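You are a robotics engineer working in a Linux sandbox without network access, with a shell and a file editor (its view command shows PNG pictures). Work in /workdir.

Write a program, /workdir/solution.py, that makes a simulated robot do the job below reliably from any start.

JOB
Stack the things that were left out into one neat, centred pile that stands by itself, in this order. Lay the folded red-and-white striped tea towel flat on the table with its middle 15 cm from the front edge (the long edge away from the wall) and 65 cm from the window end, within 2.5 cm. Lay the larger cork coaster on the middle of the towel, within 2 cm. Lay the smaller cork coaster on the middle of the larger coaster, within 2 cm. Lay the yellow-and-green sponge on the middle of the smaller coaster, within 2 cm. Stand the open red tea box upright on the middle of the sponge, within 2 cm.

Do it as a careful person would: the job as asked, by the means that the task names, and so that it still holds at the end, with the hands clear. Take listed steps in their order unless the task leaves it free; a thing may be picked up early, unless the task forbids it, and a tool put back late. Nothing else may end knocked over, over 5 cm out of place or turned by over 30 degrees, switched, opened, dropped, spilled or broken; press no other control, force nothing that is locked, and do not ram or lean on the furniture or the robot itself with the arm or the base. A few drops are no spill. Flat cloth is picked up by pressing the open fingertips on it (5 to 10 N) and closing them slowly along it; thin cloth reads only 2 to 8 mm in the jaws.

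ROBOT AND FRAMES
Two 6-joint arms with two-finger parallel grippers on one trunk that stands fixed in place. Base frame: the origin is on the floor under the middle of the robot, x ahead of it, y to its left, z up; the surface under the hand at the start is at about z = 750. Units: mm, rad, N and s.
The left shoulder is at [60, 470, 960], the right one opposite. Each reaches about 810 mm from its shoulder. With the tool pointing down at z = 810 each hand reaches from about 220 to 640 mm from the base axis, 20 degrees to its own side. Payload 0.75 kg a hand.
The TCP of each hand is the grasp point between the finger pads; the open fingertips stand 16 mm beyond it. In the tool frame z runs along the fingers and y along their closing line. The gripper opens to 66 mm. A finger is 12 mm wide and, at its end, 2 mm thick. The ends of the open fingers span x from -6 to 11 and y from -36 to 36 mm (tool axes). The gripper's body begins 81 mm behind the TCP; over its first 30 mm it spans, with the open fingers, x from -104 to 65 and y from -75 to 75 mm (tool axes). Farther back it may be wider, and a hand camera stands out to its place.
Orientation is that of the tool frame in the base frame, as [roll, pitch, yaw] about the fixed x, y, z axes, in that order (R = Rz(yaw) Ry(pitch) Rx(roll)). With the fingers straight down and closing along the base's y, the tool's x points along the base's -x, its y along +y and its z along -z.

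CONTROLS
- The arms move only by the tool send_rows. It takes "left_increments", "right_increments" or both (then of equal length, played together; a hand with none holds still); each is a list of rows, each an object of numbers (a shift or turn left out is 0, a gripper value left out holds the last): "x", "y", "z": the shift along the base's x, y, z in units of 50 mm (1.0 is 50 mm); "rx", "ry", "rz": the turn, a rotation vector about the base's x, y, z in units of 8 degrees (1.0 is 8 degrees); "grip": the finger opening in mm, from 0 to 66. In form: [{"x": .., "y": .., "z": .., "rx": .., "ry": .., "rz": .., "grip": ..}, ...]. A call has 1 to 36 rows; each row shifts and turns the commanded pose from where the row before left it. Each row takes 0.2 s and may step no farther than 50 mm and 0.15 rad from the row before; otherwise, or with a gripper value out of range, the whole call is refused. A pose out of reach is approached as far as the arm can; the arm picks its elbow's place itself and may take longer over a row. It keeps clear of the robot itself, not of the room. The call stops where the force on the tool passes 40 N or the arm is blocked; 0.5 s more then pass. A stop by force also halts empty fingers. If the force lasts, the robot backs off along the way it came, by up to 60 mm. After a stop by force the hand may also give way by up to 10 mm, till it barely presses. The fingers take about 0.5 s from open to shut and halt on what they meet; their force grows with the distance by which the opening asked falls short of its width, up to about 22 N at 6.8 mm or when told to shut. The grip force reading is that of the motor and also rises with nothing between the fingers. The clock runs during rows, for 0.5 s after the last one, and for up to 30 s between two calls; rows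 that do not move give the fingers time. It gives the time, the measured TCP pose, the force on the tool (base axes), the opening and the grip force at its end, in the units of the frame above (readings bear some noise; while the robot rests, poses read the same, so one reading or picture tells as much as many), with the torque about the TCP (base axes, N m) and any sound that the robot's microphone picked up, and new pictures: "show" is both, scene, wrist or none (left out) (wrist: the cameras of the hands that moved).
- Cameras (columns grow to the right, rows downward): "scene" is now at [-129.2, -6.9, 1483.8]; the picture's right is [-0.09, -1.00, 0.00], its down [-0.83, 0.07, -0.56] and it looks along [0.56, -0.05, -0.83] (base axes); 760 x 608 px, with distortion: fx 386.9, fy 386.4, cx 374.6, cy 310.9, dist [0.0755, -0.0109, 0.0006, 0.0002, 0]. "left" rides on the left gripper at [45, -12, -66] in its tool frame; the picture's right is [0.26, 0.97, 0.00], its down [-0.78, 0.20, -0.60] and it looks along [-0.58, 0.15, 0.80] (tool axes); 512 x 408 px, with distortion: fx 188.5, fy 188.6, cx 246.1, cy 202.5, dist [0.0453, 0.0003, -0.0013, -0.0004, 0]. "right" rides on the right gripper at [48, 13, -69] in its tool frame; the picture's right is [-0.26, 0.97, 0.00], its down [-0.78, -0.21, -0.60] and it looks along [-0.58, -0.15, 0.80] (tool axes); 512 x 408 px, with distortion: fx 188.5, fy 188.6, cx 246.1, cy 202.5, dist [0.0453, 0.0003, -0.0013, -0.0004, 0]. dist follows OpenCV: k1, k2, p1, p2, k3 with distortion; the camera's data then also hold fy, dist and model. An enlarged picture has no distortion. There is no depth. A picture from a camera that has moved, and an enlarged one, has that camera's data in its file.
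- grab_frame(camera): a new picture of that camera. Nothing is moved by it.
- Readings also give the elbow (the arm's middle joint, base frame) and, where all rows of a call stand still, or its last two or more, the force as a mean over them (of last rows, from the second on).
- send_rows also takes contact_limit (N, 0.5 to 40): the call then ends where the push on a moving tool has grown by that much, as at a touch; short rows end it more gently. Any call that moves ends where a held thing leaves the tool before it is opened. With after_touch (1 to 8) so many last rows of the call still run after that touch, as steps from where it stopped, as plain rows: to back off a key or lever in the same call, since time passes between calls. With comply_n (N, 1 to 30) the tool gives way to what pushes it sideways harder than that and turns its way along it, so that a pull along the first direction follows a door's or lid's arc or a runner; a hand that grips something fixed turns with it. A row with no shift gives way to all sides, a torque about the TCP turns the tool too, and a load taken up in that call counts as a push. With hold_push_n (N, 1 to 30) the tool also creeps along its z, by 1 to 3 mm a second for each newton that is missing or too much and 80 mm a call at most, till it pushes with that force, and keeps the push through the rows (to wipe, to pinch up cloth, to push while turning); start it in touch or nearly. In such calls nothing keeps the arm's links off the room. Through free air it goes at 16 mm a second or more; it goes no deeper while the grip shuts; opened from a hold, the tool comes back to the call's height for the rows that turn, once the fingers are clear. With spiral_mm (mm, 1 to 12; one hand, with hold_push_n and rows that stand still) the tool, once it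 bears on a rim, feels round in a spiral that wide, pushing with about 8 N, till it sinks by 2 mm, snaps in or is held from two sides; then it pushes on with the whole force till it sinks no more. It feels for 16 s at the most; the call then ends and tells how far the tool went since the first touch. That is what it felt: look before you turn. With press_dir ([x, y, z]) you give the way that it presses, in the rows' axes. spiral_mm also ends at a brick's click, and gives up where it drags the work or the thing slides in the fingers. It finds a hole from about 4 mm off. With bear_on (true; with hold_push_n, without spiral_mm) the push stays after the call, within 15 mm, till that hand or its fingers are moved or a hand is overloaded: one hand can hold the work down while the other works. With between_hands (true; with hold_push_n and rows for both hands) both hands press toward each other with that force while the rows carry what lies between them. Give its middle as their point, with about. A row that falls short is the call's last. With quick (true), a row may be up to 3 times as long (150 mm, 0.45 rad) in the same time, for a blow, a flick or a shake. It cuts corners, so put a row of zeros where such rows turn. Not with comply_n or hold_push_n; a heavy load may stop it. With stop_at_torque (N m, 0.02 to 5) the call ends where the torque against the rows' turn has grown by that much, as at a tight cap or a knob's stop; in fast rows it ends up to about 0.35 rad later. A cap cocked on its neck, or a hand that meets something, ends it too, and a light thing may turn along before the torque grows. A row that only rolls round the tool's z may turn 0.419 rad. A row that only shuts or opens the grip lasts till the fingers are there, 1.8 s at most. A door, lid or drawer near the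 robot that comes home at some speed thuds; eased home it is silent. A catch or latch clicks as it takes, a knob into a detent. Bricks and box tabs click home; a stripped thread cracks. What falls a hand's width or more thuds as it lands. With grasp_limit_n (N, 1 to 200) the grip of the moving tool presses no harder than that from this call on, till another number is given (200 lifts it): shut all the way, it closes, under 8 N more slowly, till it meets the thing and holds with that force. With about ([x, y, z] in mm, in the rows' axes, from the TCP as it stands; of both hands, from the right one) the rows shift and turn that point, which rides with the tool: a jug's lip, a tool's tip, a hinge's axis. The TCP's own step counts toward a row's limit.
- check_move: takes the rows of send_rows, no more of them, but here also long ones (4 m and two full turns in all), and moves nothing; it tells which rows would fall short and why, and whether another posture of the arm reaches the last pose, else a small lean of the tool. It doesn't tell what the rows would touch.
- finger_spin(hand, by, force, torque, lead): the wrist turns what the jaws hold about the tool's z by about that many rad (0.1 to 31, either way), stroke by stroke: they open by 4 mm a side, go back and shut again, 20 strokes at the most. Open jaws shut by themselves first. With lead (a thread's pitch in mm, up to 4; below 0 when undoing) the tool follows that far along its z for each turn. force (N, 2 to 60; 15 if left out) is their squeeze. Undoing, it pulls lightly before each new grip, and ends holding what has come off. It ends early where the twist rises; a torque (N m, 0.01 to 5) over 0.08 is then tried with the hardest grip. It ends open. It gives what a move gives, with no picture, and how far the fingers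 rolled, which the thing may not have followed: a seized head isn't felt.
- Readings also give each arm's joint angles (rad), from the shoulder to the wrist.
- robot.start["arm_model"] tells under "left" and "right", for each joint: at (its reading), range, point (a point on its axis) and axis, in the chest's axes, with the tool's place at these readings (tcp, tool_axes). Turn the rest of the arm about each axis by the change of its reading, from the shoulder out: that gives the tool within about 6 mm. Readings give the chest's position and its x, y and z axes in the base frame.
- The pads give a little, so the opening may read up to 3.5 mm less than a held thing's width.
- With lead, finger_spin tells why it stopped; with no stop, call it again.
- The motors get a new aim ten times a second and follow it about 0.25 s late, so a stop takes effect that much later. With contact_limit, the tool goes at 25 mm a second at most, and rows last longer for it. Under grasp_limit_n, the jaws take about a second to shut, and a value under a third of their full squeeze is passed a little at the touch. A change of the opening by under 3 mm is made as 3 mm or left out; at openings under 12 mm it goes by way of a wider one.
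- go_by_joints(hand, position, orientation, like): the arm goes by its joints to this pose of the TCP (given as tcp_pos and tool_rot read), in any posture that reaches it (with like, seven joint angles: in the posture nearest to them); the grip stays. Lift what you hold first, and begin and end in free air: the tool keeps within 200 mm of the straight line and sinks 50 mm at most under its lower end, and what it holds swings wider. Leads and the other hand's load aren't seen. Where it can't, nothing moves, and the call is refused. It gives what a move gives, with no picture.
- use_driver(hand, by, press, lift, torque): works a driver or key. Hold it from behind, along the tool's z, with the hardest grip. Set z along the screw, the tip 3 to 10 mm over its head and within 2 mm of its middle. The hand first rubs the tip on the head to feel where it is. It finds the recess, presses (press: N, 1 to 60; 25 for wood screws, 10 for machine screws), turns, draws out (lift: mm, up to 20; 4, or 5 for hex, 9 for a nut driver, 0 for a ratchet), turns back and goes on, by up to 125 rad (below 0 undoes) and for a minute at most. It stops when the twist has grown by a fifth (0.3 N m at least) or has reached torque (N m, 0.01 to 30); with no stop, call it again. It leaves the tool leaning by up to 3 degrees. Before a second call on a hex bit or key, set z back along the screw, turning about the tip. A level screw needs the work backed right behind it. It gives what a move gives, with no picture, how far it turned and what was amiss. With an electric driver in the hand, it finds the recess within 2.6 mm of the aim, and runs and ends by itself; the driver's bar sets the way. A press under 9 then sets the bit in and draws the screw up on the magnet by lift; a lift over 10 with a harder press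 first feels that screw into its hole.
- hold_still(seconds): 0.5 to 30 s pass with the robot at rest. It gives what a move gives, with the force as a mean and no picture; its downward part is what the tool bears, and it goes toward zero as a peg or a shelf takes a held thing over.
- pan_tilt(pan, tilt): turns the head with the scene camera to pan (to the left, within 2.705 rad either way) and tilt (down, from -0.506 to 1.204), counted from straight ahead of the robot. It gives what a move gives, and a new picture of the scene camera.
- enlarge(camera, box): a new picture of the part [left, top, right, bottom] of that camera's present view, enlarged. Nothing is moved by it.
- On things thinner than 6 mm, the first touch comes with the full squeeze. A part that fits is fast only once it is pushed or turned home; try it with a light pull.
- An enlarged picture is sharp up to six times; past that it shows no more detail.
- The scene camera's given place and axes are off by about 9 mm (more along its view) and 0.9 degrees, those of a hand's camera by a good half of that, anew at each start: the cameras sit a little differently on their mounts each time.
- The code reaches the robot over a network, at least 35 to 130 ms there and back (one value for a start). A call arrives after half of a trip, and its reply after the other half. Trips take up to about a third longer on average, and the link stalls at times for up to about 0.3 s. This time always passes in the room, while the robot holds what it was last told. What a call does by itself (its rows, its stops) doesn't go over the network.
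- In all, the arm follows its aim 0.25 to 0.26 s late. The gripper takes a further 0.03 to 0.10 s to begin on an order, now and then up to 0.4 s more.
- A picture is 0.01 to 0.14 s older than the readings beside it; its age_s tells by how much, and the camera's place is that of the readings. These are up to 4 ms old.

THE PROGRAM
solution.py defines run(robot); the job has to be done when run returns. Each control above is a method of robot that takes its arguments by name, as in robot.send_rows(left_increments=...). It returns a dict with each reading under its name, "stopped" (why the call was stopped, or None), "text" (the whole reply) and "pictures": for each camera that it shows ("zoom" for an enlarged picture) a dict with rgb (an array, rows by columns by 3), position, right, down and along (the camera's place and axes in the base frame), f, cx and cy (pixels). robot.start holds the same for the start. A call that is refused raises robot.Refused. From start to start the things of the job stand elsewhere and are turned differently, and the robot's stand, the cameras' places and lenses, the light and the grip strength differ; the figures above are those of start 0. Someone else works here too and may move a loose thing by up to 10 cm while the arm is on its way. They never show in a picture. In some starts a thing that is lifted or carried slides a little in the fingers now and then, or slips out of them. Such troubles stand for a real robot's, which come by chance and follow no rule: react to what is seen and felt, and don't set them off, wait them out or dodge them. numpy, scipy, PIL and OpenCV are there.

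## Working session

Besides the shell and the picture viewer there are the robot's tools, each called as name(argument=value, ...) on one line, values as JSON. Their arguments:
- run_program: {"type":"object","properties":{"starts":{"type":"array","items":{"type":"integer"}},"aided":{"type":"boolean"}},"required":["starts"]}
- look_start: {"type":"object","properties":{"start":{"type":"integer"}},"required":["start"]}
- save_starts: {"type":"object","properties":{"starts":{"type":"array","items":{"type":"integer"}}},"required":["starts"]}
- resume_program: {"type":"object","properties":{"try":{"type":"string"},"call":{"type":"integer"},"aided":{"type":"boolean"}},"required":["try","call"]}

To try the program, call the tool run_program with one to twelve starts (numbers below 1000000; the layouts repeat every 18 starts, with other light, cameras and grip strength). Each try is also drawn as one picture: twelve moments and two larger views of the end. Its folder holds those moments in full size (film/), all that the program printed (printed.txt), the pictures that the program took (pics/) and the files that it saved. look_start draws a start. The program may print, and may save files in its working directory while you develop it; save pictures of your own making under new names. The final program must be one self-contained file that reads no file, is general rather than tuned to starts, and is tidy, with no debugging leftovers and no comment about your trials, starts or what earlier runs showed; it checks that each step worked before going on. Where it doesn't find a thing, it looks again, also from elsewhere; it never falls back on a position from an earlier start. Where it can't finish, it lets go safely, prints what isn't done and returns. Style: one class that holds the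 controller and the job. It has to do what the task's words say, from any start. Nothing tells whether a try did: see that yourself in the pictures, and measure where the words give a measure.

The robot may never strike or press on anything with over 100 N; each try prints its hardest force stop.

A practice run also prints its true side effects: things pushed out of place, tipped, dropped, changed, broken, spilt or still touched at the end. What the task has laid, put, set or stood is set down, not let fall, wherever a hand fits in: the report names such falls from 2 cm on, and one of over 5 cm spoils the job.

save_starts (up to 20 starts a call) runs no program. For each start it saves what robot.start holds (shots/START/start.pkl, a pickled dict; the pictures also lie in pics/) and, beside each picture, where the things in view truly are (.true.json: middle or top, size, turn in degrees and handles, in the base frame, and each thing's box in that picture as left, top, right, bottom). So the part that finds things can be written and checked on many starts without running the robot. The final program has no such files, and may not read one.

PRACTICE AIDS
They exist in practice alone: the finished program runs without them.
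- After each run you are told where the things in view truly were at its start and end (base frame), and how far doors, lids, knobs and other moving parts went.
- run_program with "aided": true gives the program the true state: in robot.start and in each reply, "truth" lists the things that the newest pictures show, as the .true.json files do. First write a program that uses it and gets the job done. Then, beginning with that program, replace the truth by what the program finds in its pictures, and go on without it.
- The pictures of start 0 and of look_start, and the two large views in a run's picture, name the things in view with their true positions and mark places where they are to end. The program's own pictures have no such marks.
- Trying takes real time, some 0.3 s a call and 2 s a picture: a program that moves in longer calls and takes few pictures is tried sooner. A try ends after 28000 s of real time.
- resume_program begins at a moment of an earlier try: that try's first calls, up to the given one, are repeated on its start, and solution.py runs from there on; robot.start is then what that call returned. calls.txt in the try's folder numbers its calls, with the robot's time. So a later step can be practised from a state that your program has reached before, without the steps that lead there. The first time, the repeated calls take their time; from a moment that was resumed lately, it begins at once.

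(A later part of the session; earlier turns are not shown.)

View /workdir/pics/s.png

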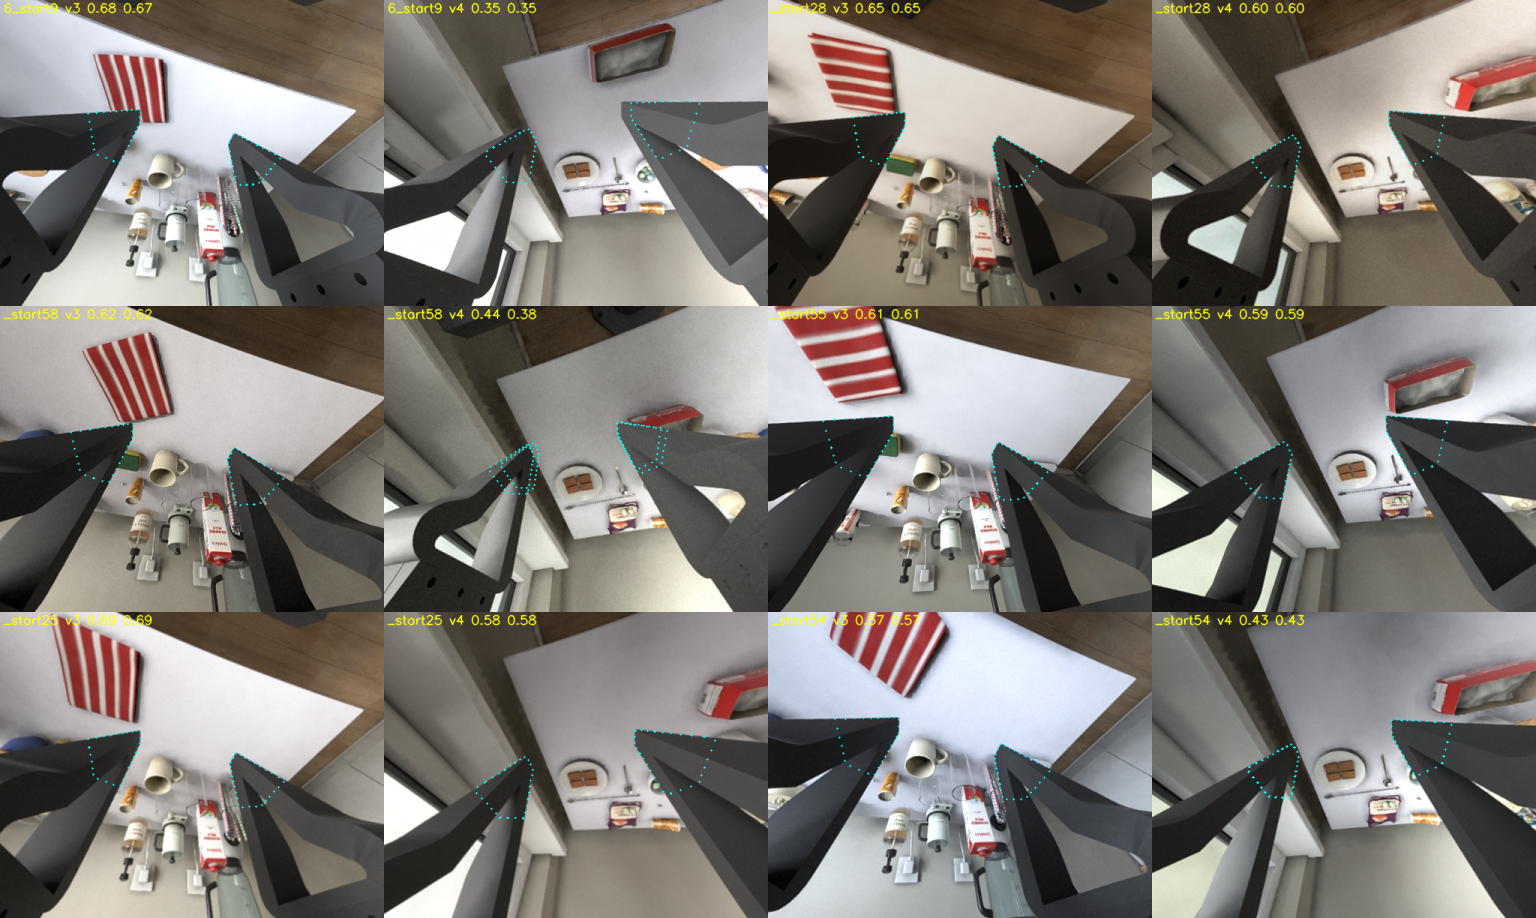

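```bash
cd /workdir; wc -l dev/final.py; sed -n 1,330p dev/final.py
```

```text
1058 dev/final.py
"""Stacks the tea towel, the two coasters, the sponge and the tea box into one centred pile.

Things are found by their colours and located by fitting their outlines. The scene camera
measures the table, whatever is carried and the pile; the left hand's camera guides the
close grasps. Lengths are in mm.
"""
from contextlib import suppress
from itertools import product
from types import SimpleNamespace as Record

import cv2
import numpy as np
from scipy.spatial.transform import Rotation

DEG = np.pi / 180
AHEAD, LEFT, UP = np.eye(3)


# ---------------------------------------------------------------- geometry

def turn(vector):
    return Rotation.from_rotvec(vector).as_matrix()


def turn_of(rot):
    return Rotation.from_matrix(rot).as_rotvec()


def unit(vector):
    return vector / np.linalg.norm(vector)


def onto(a, b):
    """The smallest turn that takes the unit vector a to b."""
    axis = np.cross(a, b)
    return turn(axis * np.arctan2(np.linalg.norm(axis), a @ b) / (np.linalg.norm(axis) + 1e-12))


def heading(angle):
    return np.array([np.cos(angle), np.sin(angle), 0.])


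def bearing(vector):
    return np.arctan2(vector[1], vector[0])


def wrap(angle, period):
    return (angle + period / 2) % period - period / 2


def apart(a, b):
    return np.linalg.norm((a - b)[:2])


def at_height(point, z):
    return np.array([point[0], point[1], z])


def lengthwise(thing):
    """The way along a thing's length that points to the left."""
    return heading(wrap(bearing(thing.rot[:, 0]) - 90 * DEG, 180 * DEG) + 90 * DEG)


def tool(azimuth, pitch, roll=0.):
    """Tool orientation with the fingers along the azimuth and pitched below the horizontal."""
    return turn(UP * azimuth) @ turn(LEFT * pitch) @ turn(AHEAD * roll) @ TOOL_AXES


def slab(length, width, corner, *heights):
    """Points of a rectangle with round corners, at each of the heights."""
    count = 48 if 2 * corner >= width else 16
    ring = heading(0)[:2] @ turn(np.outer(np.arange(.5, count) * 2 * np.pi / count, UP))[:, :2, :2]
    ring = ring * corner + np.sign(ring) * [length / 2 - corner, width / 2 - corner]
    return np.vstack([np.c_[ring, np.full(count, z)] for z in heights])


def grid(centre, span, step):
    axes = [c + np.arange(-(s // step), s // step + 1) * step for c, s in zip(centre, span)]
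    return np.stack(np.meshgrid(*axes), -1).reshape(-1, 3)


# ---------------------------------------------------------------- the robot

SIDE = {'left': -1, 'right': 1}
SHOULDER = {'left': np.array([60., 470., 960.]), 'right': np.array([60., -470., 960.])}
UPPER_ARM, UPPER_BEND, FOREARM, HAND = 305.85, .19595, 300., 199.7
TOOL_AXES = np.array([[0., 0., 1.], [0., 1., 0.], [-1., 0., 0.]])
DOWN = tool(0, 90 * DEG)
TIP = np.array([2.5, 0., 16.])
OPEN = 66.
STAND_SHADOW = 238.
POST = 42.
HEAD_PAN, HEAD_TILT = -.1, .85
HAND_PARTS = [slab(60, 150, 5, -81, -111), slab(70, 80, 5, -111, -210),
              slab(74, 50, 5, -81, -140) - 67 * AHEAD, slab(30, 50, 5, -55, -100) + 50 * AHEAD]


def fingers(opening, length):
    """The last part of both fingers as wedges, in the tool frame."""
    end = np.array([[-2.5, .2, 16], [7.5, .2, 16], [-1.5, 2.2, 16], [7.5, 2.2, 16]])
    flare = np.array([[-12.8, 3.3, -36], [7.2, 3.3, -36], [-8.8, 15.4, -36], [7.2, 15.4, -36]]) / 36
    wedge = np.vstack([end, end + flare * length]) + LEFT * opening / 2
    return [wedge, wedge * [1, -1, 1]]


def room_for(tip, rot, posts):
    """How near the shut hand comes to upright posts, each given by the middle of its top."""
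    corners = np.vstack(fingers(0, 90) + HAND_PARTS)[::2]
    points = tip + (np.vstack([corners, corners * .7 + TIP * .3]) - TIP) @ rot.T
    return min(np.maximum(np.linalg.norm((points - post)[:, :2], axis=1) - POST, points[:, 2] - post[2]).min()
               for post in posts)


def chain(hand, q):
    """Elbow, wrist and tool orientation at the joint angles q."""
    side = SIDE[hand]
    swivel = turn(UP * side * q[0])
    elbow = SHOULDER[hand] + swivel @ turn(LEFT * (q[1] + UPPER_BEND))[:, 2] * UPPER_ARM
    forearm = swivel @ turn(LEFT * (q[1] + q[2] - np.pi / 2))
    rot = forearm @ Rotation.from_euler('XYX', [side * q[3], q[4], side * q[5]]).as_matrix() @ TOOL_AXES
    return elbow, elbow + forearm[:, 0] * FOREARM, rot


def pose_at(hand, q):
    _, wrist, rot = chain(hand, q)
    return wrist + HAND * rot[:, 2], rot


def stretch(hand, tcp, rot):
    """How far the wrist is from the shoulder, as a share of the arm's length."""
    return np.linalg.norm(tcp - HAND * rot[:, 2] - SHOULDER[hand]) / (UPPER_ARM + FOREARM)


def rows_for(shift, spin, step):
    """Equal rows that make up a shift and a turn."""
    count = int(max(np.linalg.norm(shift) / step, np.linalg.norm(spin) / .145)) + 1
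    values = (np.r_[shift / 50, spin / (8 * DEG)] / count).tolist()
    return [dict(zip(('x', 'y', 'z', 'rx', 'ry', 'rz'), values)) for _ in range(count)]


def joints_for(hand, tcp, rot, forearm_roll=0.):
    """Joint angles for a pose, in the wrist posture nearest to the given roll of the forearm."""
    if not .1 < stretch(hand, tcp, rot) < .9997:
        raise RuntimeError('a pose is out of reach')
    side, wrist = SIDE[hand], tcp - HAND * rot[:, 2] - SHOULDER[hand]
    span = np.linalg.norm(wrist)
    rise, swivel = np.arcsin(wrist[2] / span), bearing(wrist)
    lean = np.pi / 2 - rise - UPPER_BEND - np.arccos(
        (UPPER_ARM**2 + span**2 - FOREARM**2) / (2 * UPPER_ARM * span))
    dip = np.arccos((FOREARM**2 + span**2 - UPPER_ARM**2) / (2 * FOREARM * span)) - rise
    rest = (turn(UP * swivel) @ turn(LEFT * dip)).T @ rot @ TOOL_AXES.T
    postures = [np.array([side * swivel, lean, dip - lean + np.pi / 2,
                          side * np.arctan2(k * rest[1, 0], -k * rest[2, 0]),
                          k * np.arccos(np.clip(rest[0, 0], -1, 1)),
                          side * np.arctan2(k * rest[0, 1], k * rest[0, 2])]) for k in (1, -1)]
    return min(postures, key=lambda q: abs(q[3] - forearm_roll))


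def friction_lags(hand, q):
    """How far each joint trails its command, going up (first row) and going down."""
    elbow, wrist, rot = chain(hand, q)
    masses = [(1., (SHOULDER[hand] + elbow) / 2), (.9, (elbow + wrist) / 2), (.9, wrist + 80 * rot[:, 2])]
    load = 9.81e-3 * sum(m * (p - SHOULDER[hand]) for m, p in masses) @ heading(SIDE[hand] * q[0])
    return DEG * np.array([[.15, .53 - .093 * load, .15, .2, .13, .2],
                           [-.18, -.72 - .237 * load, -.9, -.2, -.38, -.2]])


# ---------------------------------------------------------------- the things

TABLE = 750.
RAISED = TABLE + 65
FROM_FRONT, FROM_WINDOW = 150., 650.
CENTRED = 12.
TRIES = 5

# shape: convex body about the middle; half: half the height; period: turn that leaves it alike;
# bridge: widest gap in its colour; slack: how far its real outline strays from the shape;
# plain: share of its outline that shows when nothing hides it; play: how far it may sag and tilt in the hand.
TOWEL = Record(name='tea towel', colour='red', half=8.5, period=90 * DEG, bridge=18, slack=3., plain=.5,
               shape=slab(156, 156, 6, -8, 3))
COASTER = Record(name='coaster', colour='cork', half=3., period=0., bridge=3, slack=1., plain=.72,
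                 play=(8, 6, 6), shape=slab(100, 100, 50, -2, 2))
BOTH_COASTERS = Record(**{**vars(COASTER), 'shape': slab(100, 100, 50, -8, 2)})
SPONGE = Record(name='sponge', colour='sponge', half=16., period=180 * DEG, bridge=3, slack=1.2, plain=.65,
                play=(7, 6, 6), shape=np.vstack([slab(95, 64.5, 8, -14, 14), slab(93, 62.5, 8, -16, 16)]))
BOX = Record(name='tea box', colour='carton', half=39., period=180 * DEG, bridge=9, slack=2.5, plain=.6,
             play=(4, 2, .7), shape=np.vstack([slab(136, 65, 3, -37), slab(134, 67, 3, 12), slab(125, 50, 3, 42)]))
ORDER = [TOWEL, COASTER, COASTER, SPONGE, BOX]


def lying_turns(kind):
    return [turn(UP * angle) for angle in np.arange(0, kind.period + 1e-3, 15 * DEG)]


def body(kind, seen):
    return seen.at + kind.shape @ seen.rot.T


# ---------------------------------------------------------------- pictures

def make_view(picture):
    """A picture with its camera, white-balanced and sorted into the things' colours."""
    rgb = cv2.GaussianBlur(picture['rgb'].astype(np.float32), (0, 0), 1.) + 4
    glare = np.clip((rgb[..., 0] - 200) / 40, 0, 1)
    some = rgb[::4, ::4].reshape(-1, 3)
    plain = some[(some.max(1) < 1.35 * some.min(1)) & (some.sum(1) >= np.percentile(some.sum(1), 40))]
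    rgb /= np.median(plain, 0) if len(plain) else some.mean()
    warm, gold = np.log(rgb[..., 0] / rgb[..., 1]), np.log(rgb[..., 1] / rgb[..., 2])
    hue, vivid, light = np.arctan2(gold, warm) / DEG, np.hypot(warm, gold), rgb.mean(2)

    def band(low, high, least, most=9.):
        return (hue > low) & (hue < high) & (vivid > least) & (vivid < most)

    red = band(-15, 22, .25)
    colours = dict(red=red, cork=band(42, 68 + 26 * glare, .22 - .08 * glare, .8), finger=(light < .6) & (vivid < .25),
                   sponge=band(72 + 8 * glare, 165, .27) & ~band(60, 80, .85),
                   carton=red | band(30, 100, .1, .3) & (light < .8))
    return Record(position=np.array(picture['position'], float),
                  axes=np.column_stack([picture[k] for k in ('right', 'down', 'along')]),
                  focal=np.array([picture['f'], picture.get('fy', picture['f'])]),
                  centre=np.array([picture['cx'], picture['cy']]),
                  dist=np.array(picture.get('dist', np.zeros(5)), float),
                  raw=picture['rgb'], rgb=rgb, colours=colours, blind=np.zeros_like(light))


def flatten(view, points):
    local = (points - view.position) @ view.axes
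    return local[..., :2] / np.maximum(local[..., 2:], 5)


def project(view, points):
    x, y = np.moveaxis(np.clip(flatten(view, points), -2.5, 2.5), -1, 0)
    k1, k2, p1, p2, _ = view.dist
    r = x * x + y * y
    k = 1 + k1 * r + k2 * r * r
    return view.centre + view.focal * np.stack([x * k + 2 * p1 * x * y + p2 * (r + 2 * x * x),
                                                y * k + 2 * p2 * x * y + p1 * (r + 2 * y * y)], -1)


def rays(view, pixels):
    flat = ((pixels - view.centre) / view.focal).reshape(-1, 1, 2)
    flat = cv2.undistortPoints(flat, np.eye(3), view.dist)[:, 0]
    return np.c_[flat, np.ones(len(flat))] @ view.axes.T


def scale_at(view, point):
    """Pixels per mm."""
    return view.focal[0] / max((point - view.position) @ view.axes[:, 2], 40)


def sample(image, pixels, outside=0):
    return cv2.remap(image, pixels.astype(np.float32), None, cv2.INTER_LINEAR, borderValue=outside)


def outline(view, points, gap=2.):
    """Evenly spread spots on a convex body's silhouette, their pixels and outward normals."""
    ring = points[cv2.convexHull(flatten(view, points).astype(np.float32), returnPoints=False)[:, 0]]
    ring = np.vstack([ring, ring[:1]])
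    way = np.r_[0, np.cumsum(np.linalg.norm(np.diff(ring, axis=0), axis=1))]
    marks = np.arange(gap / 2, way[-1] - .1, gap)
    spots, ahead = (np.column_stack([np.interp(marks + d, way, c) for c in ring.T]) for d in (0, .05))
    pixels = project(view, spots)
    along = project(view, ahead) - pixels
    return spots, pixels, along[:, ::-1] * [1, -1] / (np.linalg.norm(along, axis=1, keepdims=True) + 1e-9)


def blank_out(view, points, margin):
    """Marks what lies behind a convex body, and a margin of pixels round it, as not seen."""
    polygon = [np.int32(outline(view, points)[1])]
    cv2.fillPoly(view.blind, polygon, 1)
    cv2.polylines(view.blind, polygon, True, 1, int(2 * margin) + 1)


def trace(view, mask, pixels, normals, reach):
    """How far along each normal the mask ends, whether it does, and whether the spot is seen."""
    steps = np.arange(-reach - 4, reach + 5)
    lines = pixels[:, None] + steps[:, None] * normals[:, None]
    inside, blind = (np.lib.stride_tricks.sliding_window_view(a, 9, axis=1)
                     for a in (sample(mask, lines), sample(view.blind, lines, 1)))
    fall, clear = inside @ np.sign(np.arange(4, -5, -1)) / 4, blind.max(-1) < .5
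    rgb = sample(view.rgb, lines)
    contrast = np.linalg.norm(rgb[:, 5:-3] - rgb[:, 3:-5], axis=-1)
    score = clear * (fall > .45) * fall * contrast
    best = np.argmax(score * np.exp(-.7 * (steps[4:-4] / reach)**2), 1)
    peak = (np.abs(np.arange(2 * reach + 1) - best[:, None]) <= 1) * contrast**3
    return peak @ steps[4:-4] / (peak.sum(1) + 1e-12), score.max(1) > .02, clear[:, reach]


def fit(view, mask, parts, at, rot, spread, twist, slack, gap=2.):
    """Shifts and turns convex parts until their silhouettes lie on the mask's edges.

    spread (mm) and twist (degrees) tell how well the given pose is known about each axis.
    The result's share is how much of the outline was matched, its support how much of what
    could be seen.
    """
    prior = np.r_[spread * np.ones(3), twist * np.ones(3) * DEG]**-2
    first_at, first_rot = at, rot
    scale = scale_at(view, at)
    allowed = max(2., slack * scale)
    for reach in np.maximum(scale * np.array([12, 12, 8, 8, 5, 5, 3, 3, 2, 2]), 2 * allowed).astype(int):
        outlines = [outline(view, at + part @ rot.T, gap) for part in parts]
        spots, pixels, normals = map(np.vstack, zip(*outlines))
        offset, found, seen = trace(view, mask, pixels, normals, reach)
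        if found.sum() < 10:
            return Record(at=at, rot=rot, support=0., share=0.)
        spots, pixels, normals, offset = spots[found], pixels[found], normals[found], offset[found]
        slope = np.column_stack([((project(view, spots + .1 * axis) - pixels) * normals).sum(1) / .1
                                 for axis in np.eye(3)])
        slope = np.c_[slope, np.cross(spots - at, slope)]
        pull, step = prior * np.r_[first_at - at, turn_of(first_rot @ rot.T)], np.zeros(6)
        for width in np.maximum(reach / np.array([1, 2, 3, 3]), allowed):
            weighted = slope.T * gap / 2 / allowed**2 / (1 + ((offset - slope @ step) / width)**2)**2
            step = np.linalg.solve(weighted @ slope + np.diag(prior), weighted @ offset + pull)
        at, rot = at + step[:3], turn(step[3:]) @ rot
    matched = np.sum(np.abs(offset - slope @ step) < allowed)
    return Record(at=at, rot=rot, support=matched / np.sum(seen | found), share=matched / len(seen))


def locate(view, kind, places, rots, spread, twist, count=1):
    """Fits of a thing, best first, begun from those of the poses that its colour fills best."""
    middle = places.mean(0)
    size = int(kind.bridge * scale_at(view, middle)) | 1
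    mask = cv2.morphologyEx(view.colours[kind.colour].astype(np.float32), cv2.MORPH_CLOSE, np.ones((size, size)))
    hopeful = np.where(view.blind > 0, .4, mask).astype(np.float32)
    scores = []
    for rot in rots:
        rim = outline(view, middle + kind.shape @ rot.T, 12.)[0] - middle
        core, inner, outer = (sample(hopeful, project(view, places[:, None] + k * rim), .4).mean(1)
                              for k in (.5, .85, 1.15))
        scores.append(core / 2 + inner - outer)
```

```bash
cd /workdir; sed -n 330,700p dev/final.py
```

```text
        scores.append(core / 2 + inner - outer)
    best, scores, fits = np.argmax(scores, 0), np.max(scores, 0), []
    while len(fits) < count and scores.max() > .35:
        i = scores.argmax()
        fits.append(fit(view, mask, [kind.shape], places[i], rots[best[i]], spread, twist, kind.slack))
        scores[np.linalg.norm(places - places[i], axis=1) < 70] = 0
    return sorted(fits, key=lambda found: -found.share)


def level(view):
    """The turn of the camera that makes the room's straight edges run along the base's axes."""
    ends = cv2.createLineSegmentDetector().detect(cv2.cvtColor(view.raw, cv2.COLOR_RGB2GRAY))[0].reshape(-1, 4)
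    length = np.linalg.norm(ends[:, :2] - ends[:, 2:], axis=1)
    ends, length = ends[length > 25], length[length > 25]
    planes = np.cross(rays(view, ends[:, :2]), rays(view, ends[:, 2:]))
    planes /= np.linalg.norm(planes, axis=1, keepdims=True)
    fix = np.zeros(3)
    for width in DEG * np.array([1.5, 1.5, 1, 1, .6, .6, .4, .4]):
        normals = planes @ turn(fix).T
        axes = np.eye(3)[np.abs(normals).argmin(1)]
        miss, slope = (normals * axes).sum(1), np.cross(normals, axes)
        weighted = slope.T * (np.minimum(length, 150) / 30)**2 / (1 + (miss / width)**2)**2
        fix = fix - np.linalg.solve(weighted @ slope + np.eye(3), weighted @ miss + fix)
    return turn(fix)


def table_edge(view, origin, outward, far, half_length, faint=.2):
    """The first long straight edge where the light top ends: a point on it and its normal.

    The top's own edge may be only faint times as strong as that of the table's side just beyond it.
    """
    steps, along = np.arange(0, far, 1.5), np.linspace(-half_length, half_length, 61)
    slants = [turn(UP * angle) @ outward for angle in np.arange(-7, 7.1, .5) * DEG]
    wide = int(np.ceil(1.2 / scale_at(view, origin)))
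    shade, drops = np.ascontiguousarray(view.rgb[..., 2]), []
    for normal in slants:
        pixels = project(view, origin + steps[:, None] * normal + along[:, None, None] * np.cross(UP, normal))
        values = np.ma.masked_array(sample(shade, pixels), sample(view.blind, pixels, 1) > 0)
        drop = values[:, :-2 * wide] - values[:, 2 * wide:]
        drops.append(np.ma.median(drop, 0).filled(0) * (drop.count(0) > 15))
    drops = np.array(drops)
    strong = np.flatnonzero(drops.max(0) > .18)
    if not len(strong):
        raise RuntimeError("the table's edge is not to be seen")
    first = max(strong[0] - 14, 0)
    drops = drops[:, first:strong[0] + 30]
    slant = drops.max(1).argmax()
    profile = np.r_[drops[slant], 0]
    step = np.argmax((profile[:-1] > faint * profile.max()) & (profile[:-1] > profile[1:]))
    return Record(at=origin + steps[first + step + wide] * slants[slant], normal=slants[slant])


# ---------------------------------------------------------------- controller and job

class PileJob:
    """Drives the two soft arms and builds the pile.

    All places are kept as the scene camera sees them. Hand poses are those of the middle between
    the fingertips; offset and skew tell how a hand's readings differ from that, as last seen.
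    A coaster is underway from when it leaves its stand until it is set down; falling doesn't count.
    """

    def __init__(self, robot):
        self.robot = robot
        self.state = dict(robot.start)
        self.aim = {hand: self.tcp(hand) for hand in SIDE}
        self.wish = dict(self.aim)
        self.trim = {hand: np.zeros((2, 6)) for hand in SIDE}
        self.skew = {hand: np.eye(3) for hand in SIDE}
        self.offset = {hand: np.zeros(3) for hand in SIDE}
        self.mount = {hand: Record(at=np.zeros(3), rot=np.eye(3), share=0.) for hand in SIDE}
        self.head_turn, self.head_shift = np.eye(3), np.zeros(3)
        self.scene = self.goal = self.holder = self.right_aim = None
        self.pile, self.stands, self.trail, self.hidden = [], [], [], []
        self.underway = False

    # ------------------------------------------------------------ moving

    def call(self, control, **arguments):
        try:
            reply = getattr(self.robot, control)(**arguments)
        except self.robot.Refused as refusal:
            raise RuntimeError('%s was refused (%s)' % (control, refusal)) from refusal
        self.state.update(reply)
        return reply

    def tcp(self, hand):
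        return (np.array(self.state[hand + '_tcp_pos'], float),
                Rotation.from_euler('xyz', self.state[hand + '_tool_rot']).as_matrix())

    def joints(self, hand):
        return np.delete(self.state[hand + '_joint angles'], 2)

    def opening(self, hand):
        return self.state[hand + '_opening']

    def squeeze(self, hand):
        return self.state[hand + '_grasp_force']

    def pose(self, hand):
        tcp, rot = self.tcp(hand)
        rot = self.skew[hand] @ rot
        return tcp + rot @ TIP - self.offset[hand], rot

    def as_read(self, hand, tip, rot):
        return tip - rot @ TIP + self.offset[hand], self.skew[hand].T @ rot

    def in_reach(self, hand, tip, rot):
        """The place, drawn toward the shoulder as far as the arm needs."""
        while stretch(hand, *self.as_read(hand, tip, rot)) > .975:
            tip = tip + 5 * unit(SHOULDER[hand] - tip)
        return tip

    def holds(self, hand):
        return self.opening(hand) > 1.5 and self.squeeze(hand) > .6

    def check_hold(self, hand):
        if self.holder == hand and not self.holds(hand):
            raise RuntimeError('the %s hand has lost its hold' % hand)

    def play(self, rows, **options):
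        """Plays each hand's rows; False where they ended early because the hold on a thing changed."""
        count = max(map(len, rows.values()))
        for i in range(0, count, 36):
            part = {hand + '_increments': (own + [{}] * count)[i:min(i + 36, count)] for hand, own in rows.items()}
            stopped = self.call('send_rows', **part, **options)['stopped']
            if stopped:
                self.aim.update({hand: self.tcp(hand) for hand in rows})
                if 'left the tool' not in stopped:
                    raise RuntimeError('an arm was stopped (%s)' % stopped)
                return False
        return True

    def plan(self, hand, start, end, count):
        """Rows for a straight move between two poses, with each joint's command set ahead by what it trails."""
        shift, swing = end[0] - start[0], turn_of(end[1] @ start[1].T)
        q = mark = joints_for(hand, *start, self.joints(hand)[3])
        lag, way, commands = joints_for(hand, *self.aim[hand], q[3]) - q, np.zeros(6), [self.aim[hand]]
        for share in np.arange(1, count + 1) / count:
            ahead = joints_for(hand, start[0] + shift * share, turn(swing * share) @ start[1], q[3])
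            moved = np.abs(ahead - mark) > .06 * DEG
            way, mark = np.where(moved, np.sign(ahead - mark), way), np.where(moved, ahead, mark)
            lag = np.select([way > 0, way < 0], list(friction_lags(hand, ahead) + self.trim[hand]), lag)
            if len(commands) == 1:
                commands.append(pose_at(hand, q + lag))
            q = ahead
            commands.append(pose_at(hand, q + lag))
        rows = []
        for (here, here_rot), (there, there_rot) in zip(commands, commands[1:]):
            rows += rows_for(there - here, turn_of(there_rot @ here_rot.T), 48.)
        return Record(rows=rows + [{}], wish=end, aim=commands[-1], joints=q, way=way)

    def move(self, hand, tip, rot, step=20., count=None, grip=None, free=True):
        """A straight move. A free one, which touches nothing, also trims the model of the joints' lags."""
        if self.holder == hand:
            self.trail.append(self.pose(hand))
        start, end = self.tcp(hand), self.as_read(hand, tip, rot)
        needed = max(np.linalg.norm(end[0] - start[0]) / step, np.linalg.norm(turn_of(end[1] @ start[1].T)) / .1)
        plan = self.plan(hand, start, end, count or int(needed) + 1)
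        if grip is not None:
            for row, width in zip(plan.rows, np.linspace(self.opening(hand), grip, len(plan.rows))[1:]):
                row['grip'] = float(np.clip(width, 0, OPEN))
        if not self.play({hand: plan.rows}):
            self.check_hold(hand)
            return self.move(hand, tip, rot, step, count, grip, free)
        self.wish[hand], self.aim[hand] = plan.wish, plan.aim
        self.check_hold(hand)
        if free:
            miss = plan.joints - joints_for(hand, *self.tcp(hand), plan.joints[3])
            miss[[3, 5]] *= abs(np.sin(plan.joints[4]))
            self.trim[hand] = np.clip(self.trim[hand] + .8 * miss * [plan.way > 0, plan.way < 0], -.8 * DEG, .8 * DEG)

    def move_both(self, shifts, step):
        """Shifts where the two hands are told to be, in step, so that a push between them stays."""
        count = int(max(map(np.linalg.norm, shifts.values())) / step) + 1
        plans = {hand: self.plan(hand, self.wish[hand], (self.wish[hand][0] + shift, self.wish[hand][1]), count)
                 for hand, shift in shifts.items()}
        if not self.play({hand: plan.rows for hand, plan in plans.items()}):
            raise RuntimeError('the hands have lost their hold')
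        for hand, plan in plans.items():
            self.wish[hand], self.aim[hand] = plan.wish, plan.aim

    def settle(self, hand, tip, rot, within=1.5, step=15.):
        for _ in range(4):
            self.move(hand, tip, rot, step)
            if np.linalg.norm(self.pose(hand)[0] - tip) < within:
                break

    def swing_to(self, hand, tip, rot):
        """Goes by the joints, high above the table; this also sets the command anew."""
        if np.linalg.norm(turn_of(rot @ self.pose(hand)[1].T)) > 30 * DEG:
            self.skew[hand], self.offset[hand] = np.eye(3), np.zeros(3)
        q = joints_for(hand, *self.as_read(hand, tip, rot))
        q = q + np.where(q > self.joints(hand), *friction_lags(hand, q))
        tcp, rot = pose_at(hand, q)
        reply = self.call('go_by_joints', hand=hand, position=tcp.tolist(), like=np.insert(q, 2, 0).tolist(),
                          orientation=Rotation.from_matrix(rot).as_euler('xyz').tolist())
        self.aim[hand] = self.tcp(hand) if reply['stopped'] else (tcp, rot)
        if reply['stopped']:
            raise RuntimeError('the %s arm was stopped (%s)' % (hand, reply['stopped']))

    def grip(self, hand, *widths, wait=3, **options):
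        rows = [{'grip': float(width)} for width in widths] + [{}] * wait
        if not self.play({hand: rows}, **options):
            self.play({hand: rows[-wait - 1:]}, **options)

    def lift_off(self, hand):
        """Lifts a pressing hand, whose command has crept, and sets the command anew.

        The soft arm unloads along a line that slants away from the shoulder.
        """
        start = self.pose(hand)[0]
        slant = UP + .35 * heading(bearing(start - SHOULDER[hand]))
        self.play({hand: rows_for(35 * slant, np.zeros(3), 7.)})
        for _ in range(4):
            if self.pose(hand)[0][2] < start[2] + 40:
                self.play({hand: rows_for(35 * UP, np.zeros(3), 10.)})
        tip, rot = self.pose(hand)
        self.swing_to(hand, self.in_reach(hand, tip + 50 * UP, rot), rot)

    def rise(self, hand, height=950.):
        tip, rot = self.pose(hand)
        if tip[2] < height - 30:
            self.move(hand, self.in_reach(hand, at_height(tip, height), rot), rot, step=25., free=False)

    def park(self, hand):
        """Takes the hand up and aside, out of the scene camera's way."""
        place = np.array([320., -430. * SIDE[hand], 1055.])
        if np.linalg.norm(self.pose(hand)[0] - place) > 40:
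            self.rise(hand)
            self.swing_to(hand, place, DOWN)

    # ------------------------------------------------------------ looking

    def scene_view(self, picture):
        view = make_view(picture)
        view.position, view.axes = view.position + self.head_shift, view.axes @ self.head_turn
        for hand in SIDE:
            tip, rot = self.pose(hand)
            for part in fingers(self.opening(hand), 90) + HAND_PARTS:
                blank_out(view, tip + (part - TIP) @ rot.T, 5 * scale_at(view, tip))
        for part in self.hidden:
            blank_out(view, part, 2)
        return view

    def survey(self, pan=HEAD_PAN):
        self.scene = self.scene_view(self.call('pan_tilt', pan=pan, tilt=HEAD_TILT)['pictures']['scene'])

    def close_up(self, point, radius=150.):
        height, width = self.scene.blind.shape
        half = max(radius * scale_at(self.scene, point), width / 12) * np.array([1, height / width])
        middle = np.clip(project(self.scene, point), half, [width, height] - half)
        box = np.r_[middle - half, middle + half].astype(int).tolist()
        return self.scene_view(self.call('enlarge', camera='scene', box=box)['pictures']['zoom'])

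    def hand_view(self, hand):
        """A picture of a hand's camera, whose place on the hand is found from the fingers in it."""
        view = make_view(self.call('grab_frame', camera=hand)['pictures'][hand])
        tcp, rot = self.tcp(hand)
        view.position, view.axes = rot.T @ (view.position - tcp), rot.T @ view.axes
        if self.mount[hand].share < .6 and self.opening(hand) > OPEN - 3:
            seen = Record(at=np.zeros(3))
            for _ in range(2):
                seen = fit(view, view.colours['finger'].astype(np.float32), fingers(self.opening(hand), 30),
                           seen.at, np.eye(3), 6., .3, .5, gap=1.)
            self.mount[hand] = max(seen, self.mount[hand], key=lambda found: found.share)
        mount = self.mount[hand]
        view.position, view.axes = mount.rot.T @ (view.position - mount.at), mount.rot.T @ view.axes
        for finger in fingers(self.opening(hand), 60):
            blank_out(view, finger, 3 if mount.share > .45 else 12)
        tip, rot = self.pose(hand)
        view.position, view.axes = tip + rot @ (view.position - TIP), rot @ view.axes
        return view

    def hand_look(self, hand, kind, thing, span):
        """Finds a known thing with a hand's camera and learns from it where the hand really is."""
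        view = self.hand_view(hand)
        places = grid(thing.at, [span, span, span / 2], span / 7)
        fits = locate(view, kind, places, [thing.rot], 15., [3 / kind.slack, 3 / kind.slack, 6.])
        if not fits or fits[0].support < .6 or fits[0].share < .3:
            raise RuntimeError('the %s is not where it was' % kind.name)
        seen, (tip, rot) = fits[0], self.pose(hand)
        fix = thing.rot @ seen.rot.T if kind.period else onto(seen.rot[:, 2], thing.rot[:, 2])
        self.skew[hand] = fix @ self.skew[hand]
        self.offset[hand] = self.offset[hand] + self.pose(hand)[0] - thing.at - fix @ (tip - seen.at)
        view.position, view.axes = thing.at + fix @ (view.position - seen.at), fix @ view.axes
        return view

    def measure(self, kind, at, rot=None, span=30., rise=.5, tilt=(.2, .2), least=None):
        """Where the scene camera sees a thing near a place, or None; rise and tilt are its freedom."""
        view = self.close_up(at)
        for other, seen in self.pile:
            if other is not TOWEL and (kind is TOWEL or kind is other):
                blank_out(view, body(other, seen), 3)
        rots = lying_turns(kind) if rot is None else [turn(UP * angle * DEG) @ rot for angle in (0, -10, 10)]
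        fits = locate(view, kind, grid(at, [span, span, 0], 4.), rots, [20., 20., rise], [*tilt, 10.])
        return fits[0] if fits and fits[0].share > (least or kind.plain) and fits[0].support > .5 else None

    def confirm(self, kind, seen, within):
        """Looks once more at a thing, as someone may have moved it."""
        again = self.measure(kind, seen.at, seen.rot, least=.25)
        if not again or apart(again.at, seen.at) > within:
            raise RuntimeError('the %s is not where it was' % kind.name)
        return again

    def search(self, kind, count, height, rise):
        """Up to count things of a kind in the scene camera's view, other than on the pile."""
        places = grid([480., 0., height], [330., 580., 0.], 10.)
        if self.pile and kind is not TOWEL:
            places = places[np.linalg.norm(project(self.scene, places) - project(self.scene, self.top()), axis=1)
                            > 55 * scale_at(self.scene, self.top())]
        found = []
        for rough in locate(self.scene, kind, places, lying_turns(kind), [20., 20., rise], [.2, .2, 10.], count + 3):
            if len(found) < count and rough.share > .3:
                seen = self.measure(kind, rough.at, rough.rot, 12., rise)
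                if not seen and self.underway:
                    seen = self.measure(kind, rough.at, rough.rot, 12., rise, (12, 12), least=.45)
                if seen and all(apart(seen.at, other.at) > 20 for other in found):
                    found.append(seen)
        return found

    def find(self, kind):
        """The next thing of a kind for the pile, looked for also with the head turned to both sides.

        The coasters look alike in size, so the one nearer to the window is taken as the larger;
        one that has left its stand comes first.
        """
        count = max(sum(other is kind for other in ORDER[len(self.pile):]), 1)
        height, rise = (TABLE + 80, 60.) if kind is COASTER else (TABLE + kind.half, .5)
        found = []
        for aside in (0, .4, -.4):
            self.survey(HEAD_PAN + aside)
            found = max(found, self.search(kind, count, height, rise), key=len)
            if len(found) == count:
                break
        if aside:
            self.survey()
        if not found:
            raise RuntimeError('the %s is not to be seen' % kind.name)
        self.stands = self.stands or [seen.at for seen in found if kind is COASTER]
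        return min(found, key=lambda seen: (seen.at[2] > RAISED, seen.at[1]))

    def top(self):
        """The middle of the pile's top, or the towel's place while there is no pile."""
        if not self.pile:
            return self.goal
        kind, seen = self.pile[-1]
        return seen.at + UP * kind.half

    def on_pile(self, kind):
        """The thing, if it lies on top of the pile."""
        at = self.top() + kind.half * UP
        if self.pile and self.pile[-1][0] is kind:
            return self.measure(kind, at, span=60., least=.2) or self.measure(BOTH_COASTERS, at)
        return self.measure(kind, at, span=60.)

    def calibrate(self):
        """Levels the scene camera by the room's edges and takes its height from the sponge's size.

        The hands' cameras are placed now, while the fingers stand out against the light table.
        """
        self.survey()
        self.head_turn = self.scene.axes.T @ level(self.scene) @ self.scene.axes
        self.survey()
        for sponge in self.search(SPONGE, 1, TABLE + SPONGE.half, 12.):
            self.head_shift = UP * (TABLE + SPONGE.half - sponge.at[2])
        for hand in SIDE:
            self.hand_view(hand)

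    # ------------------------------------------------------------ towel
```

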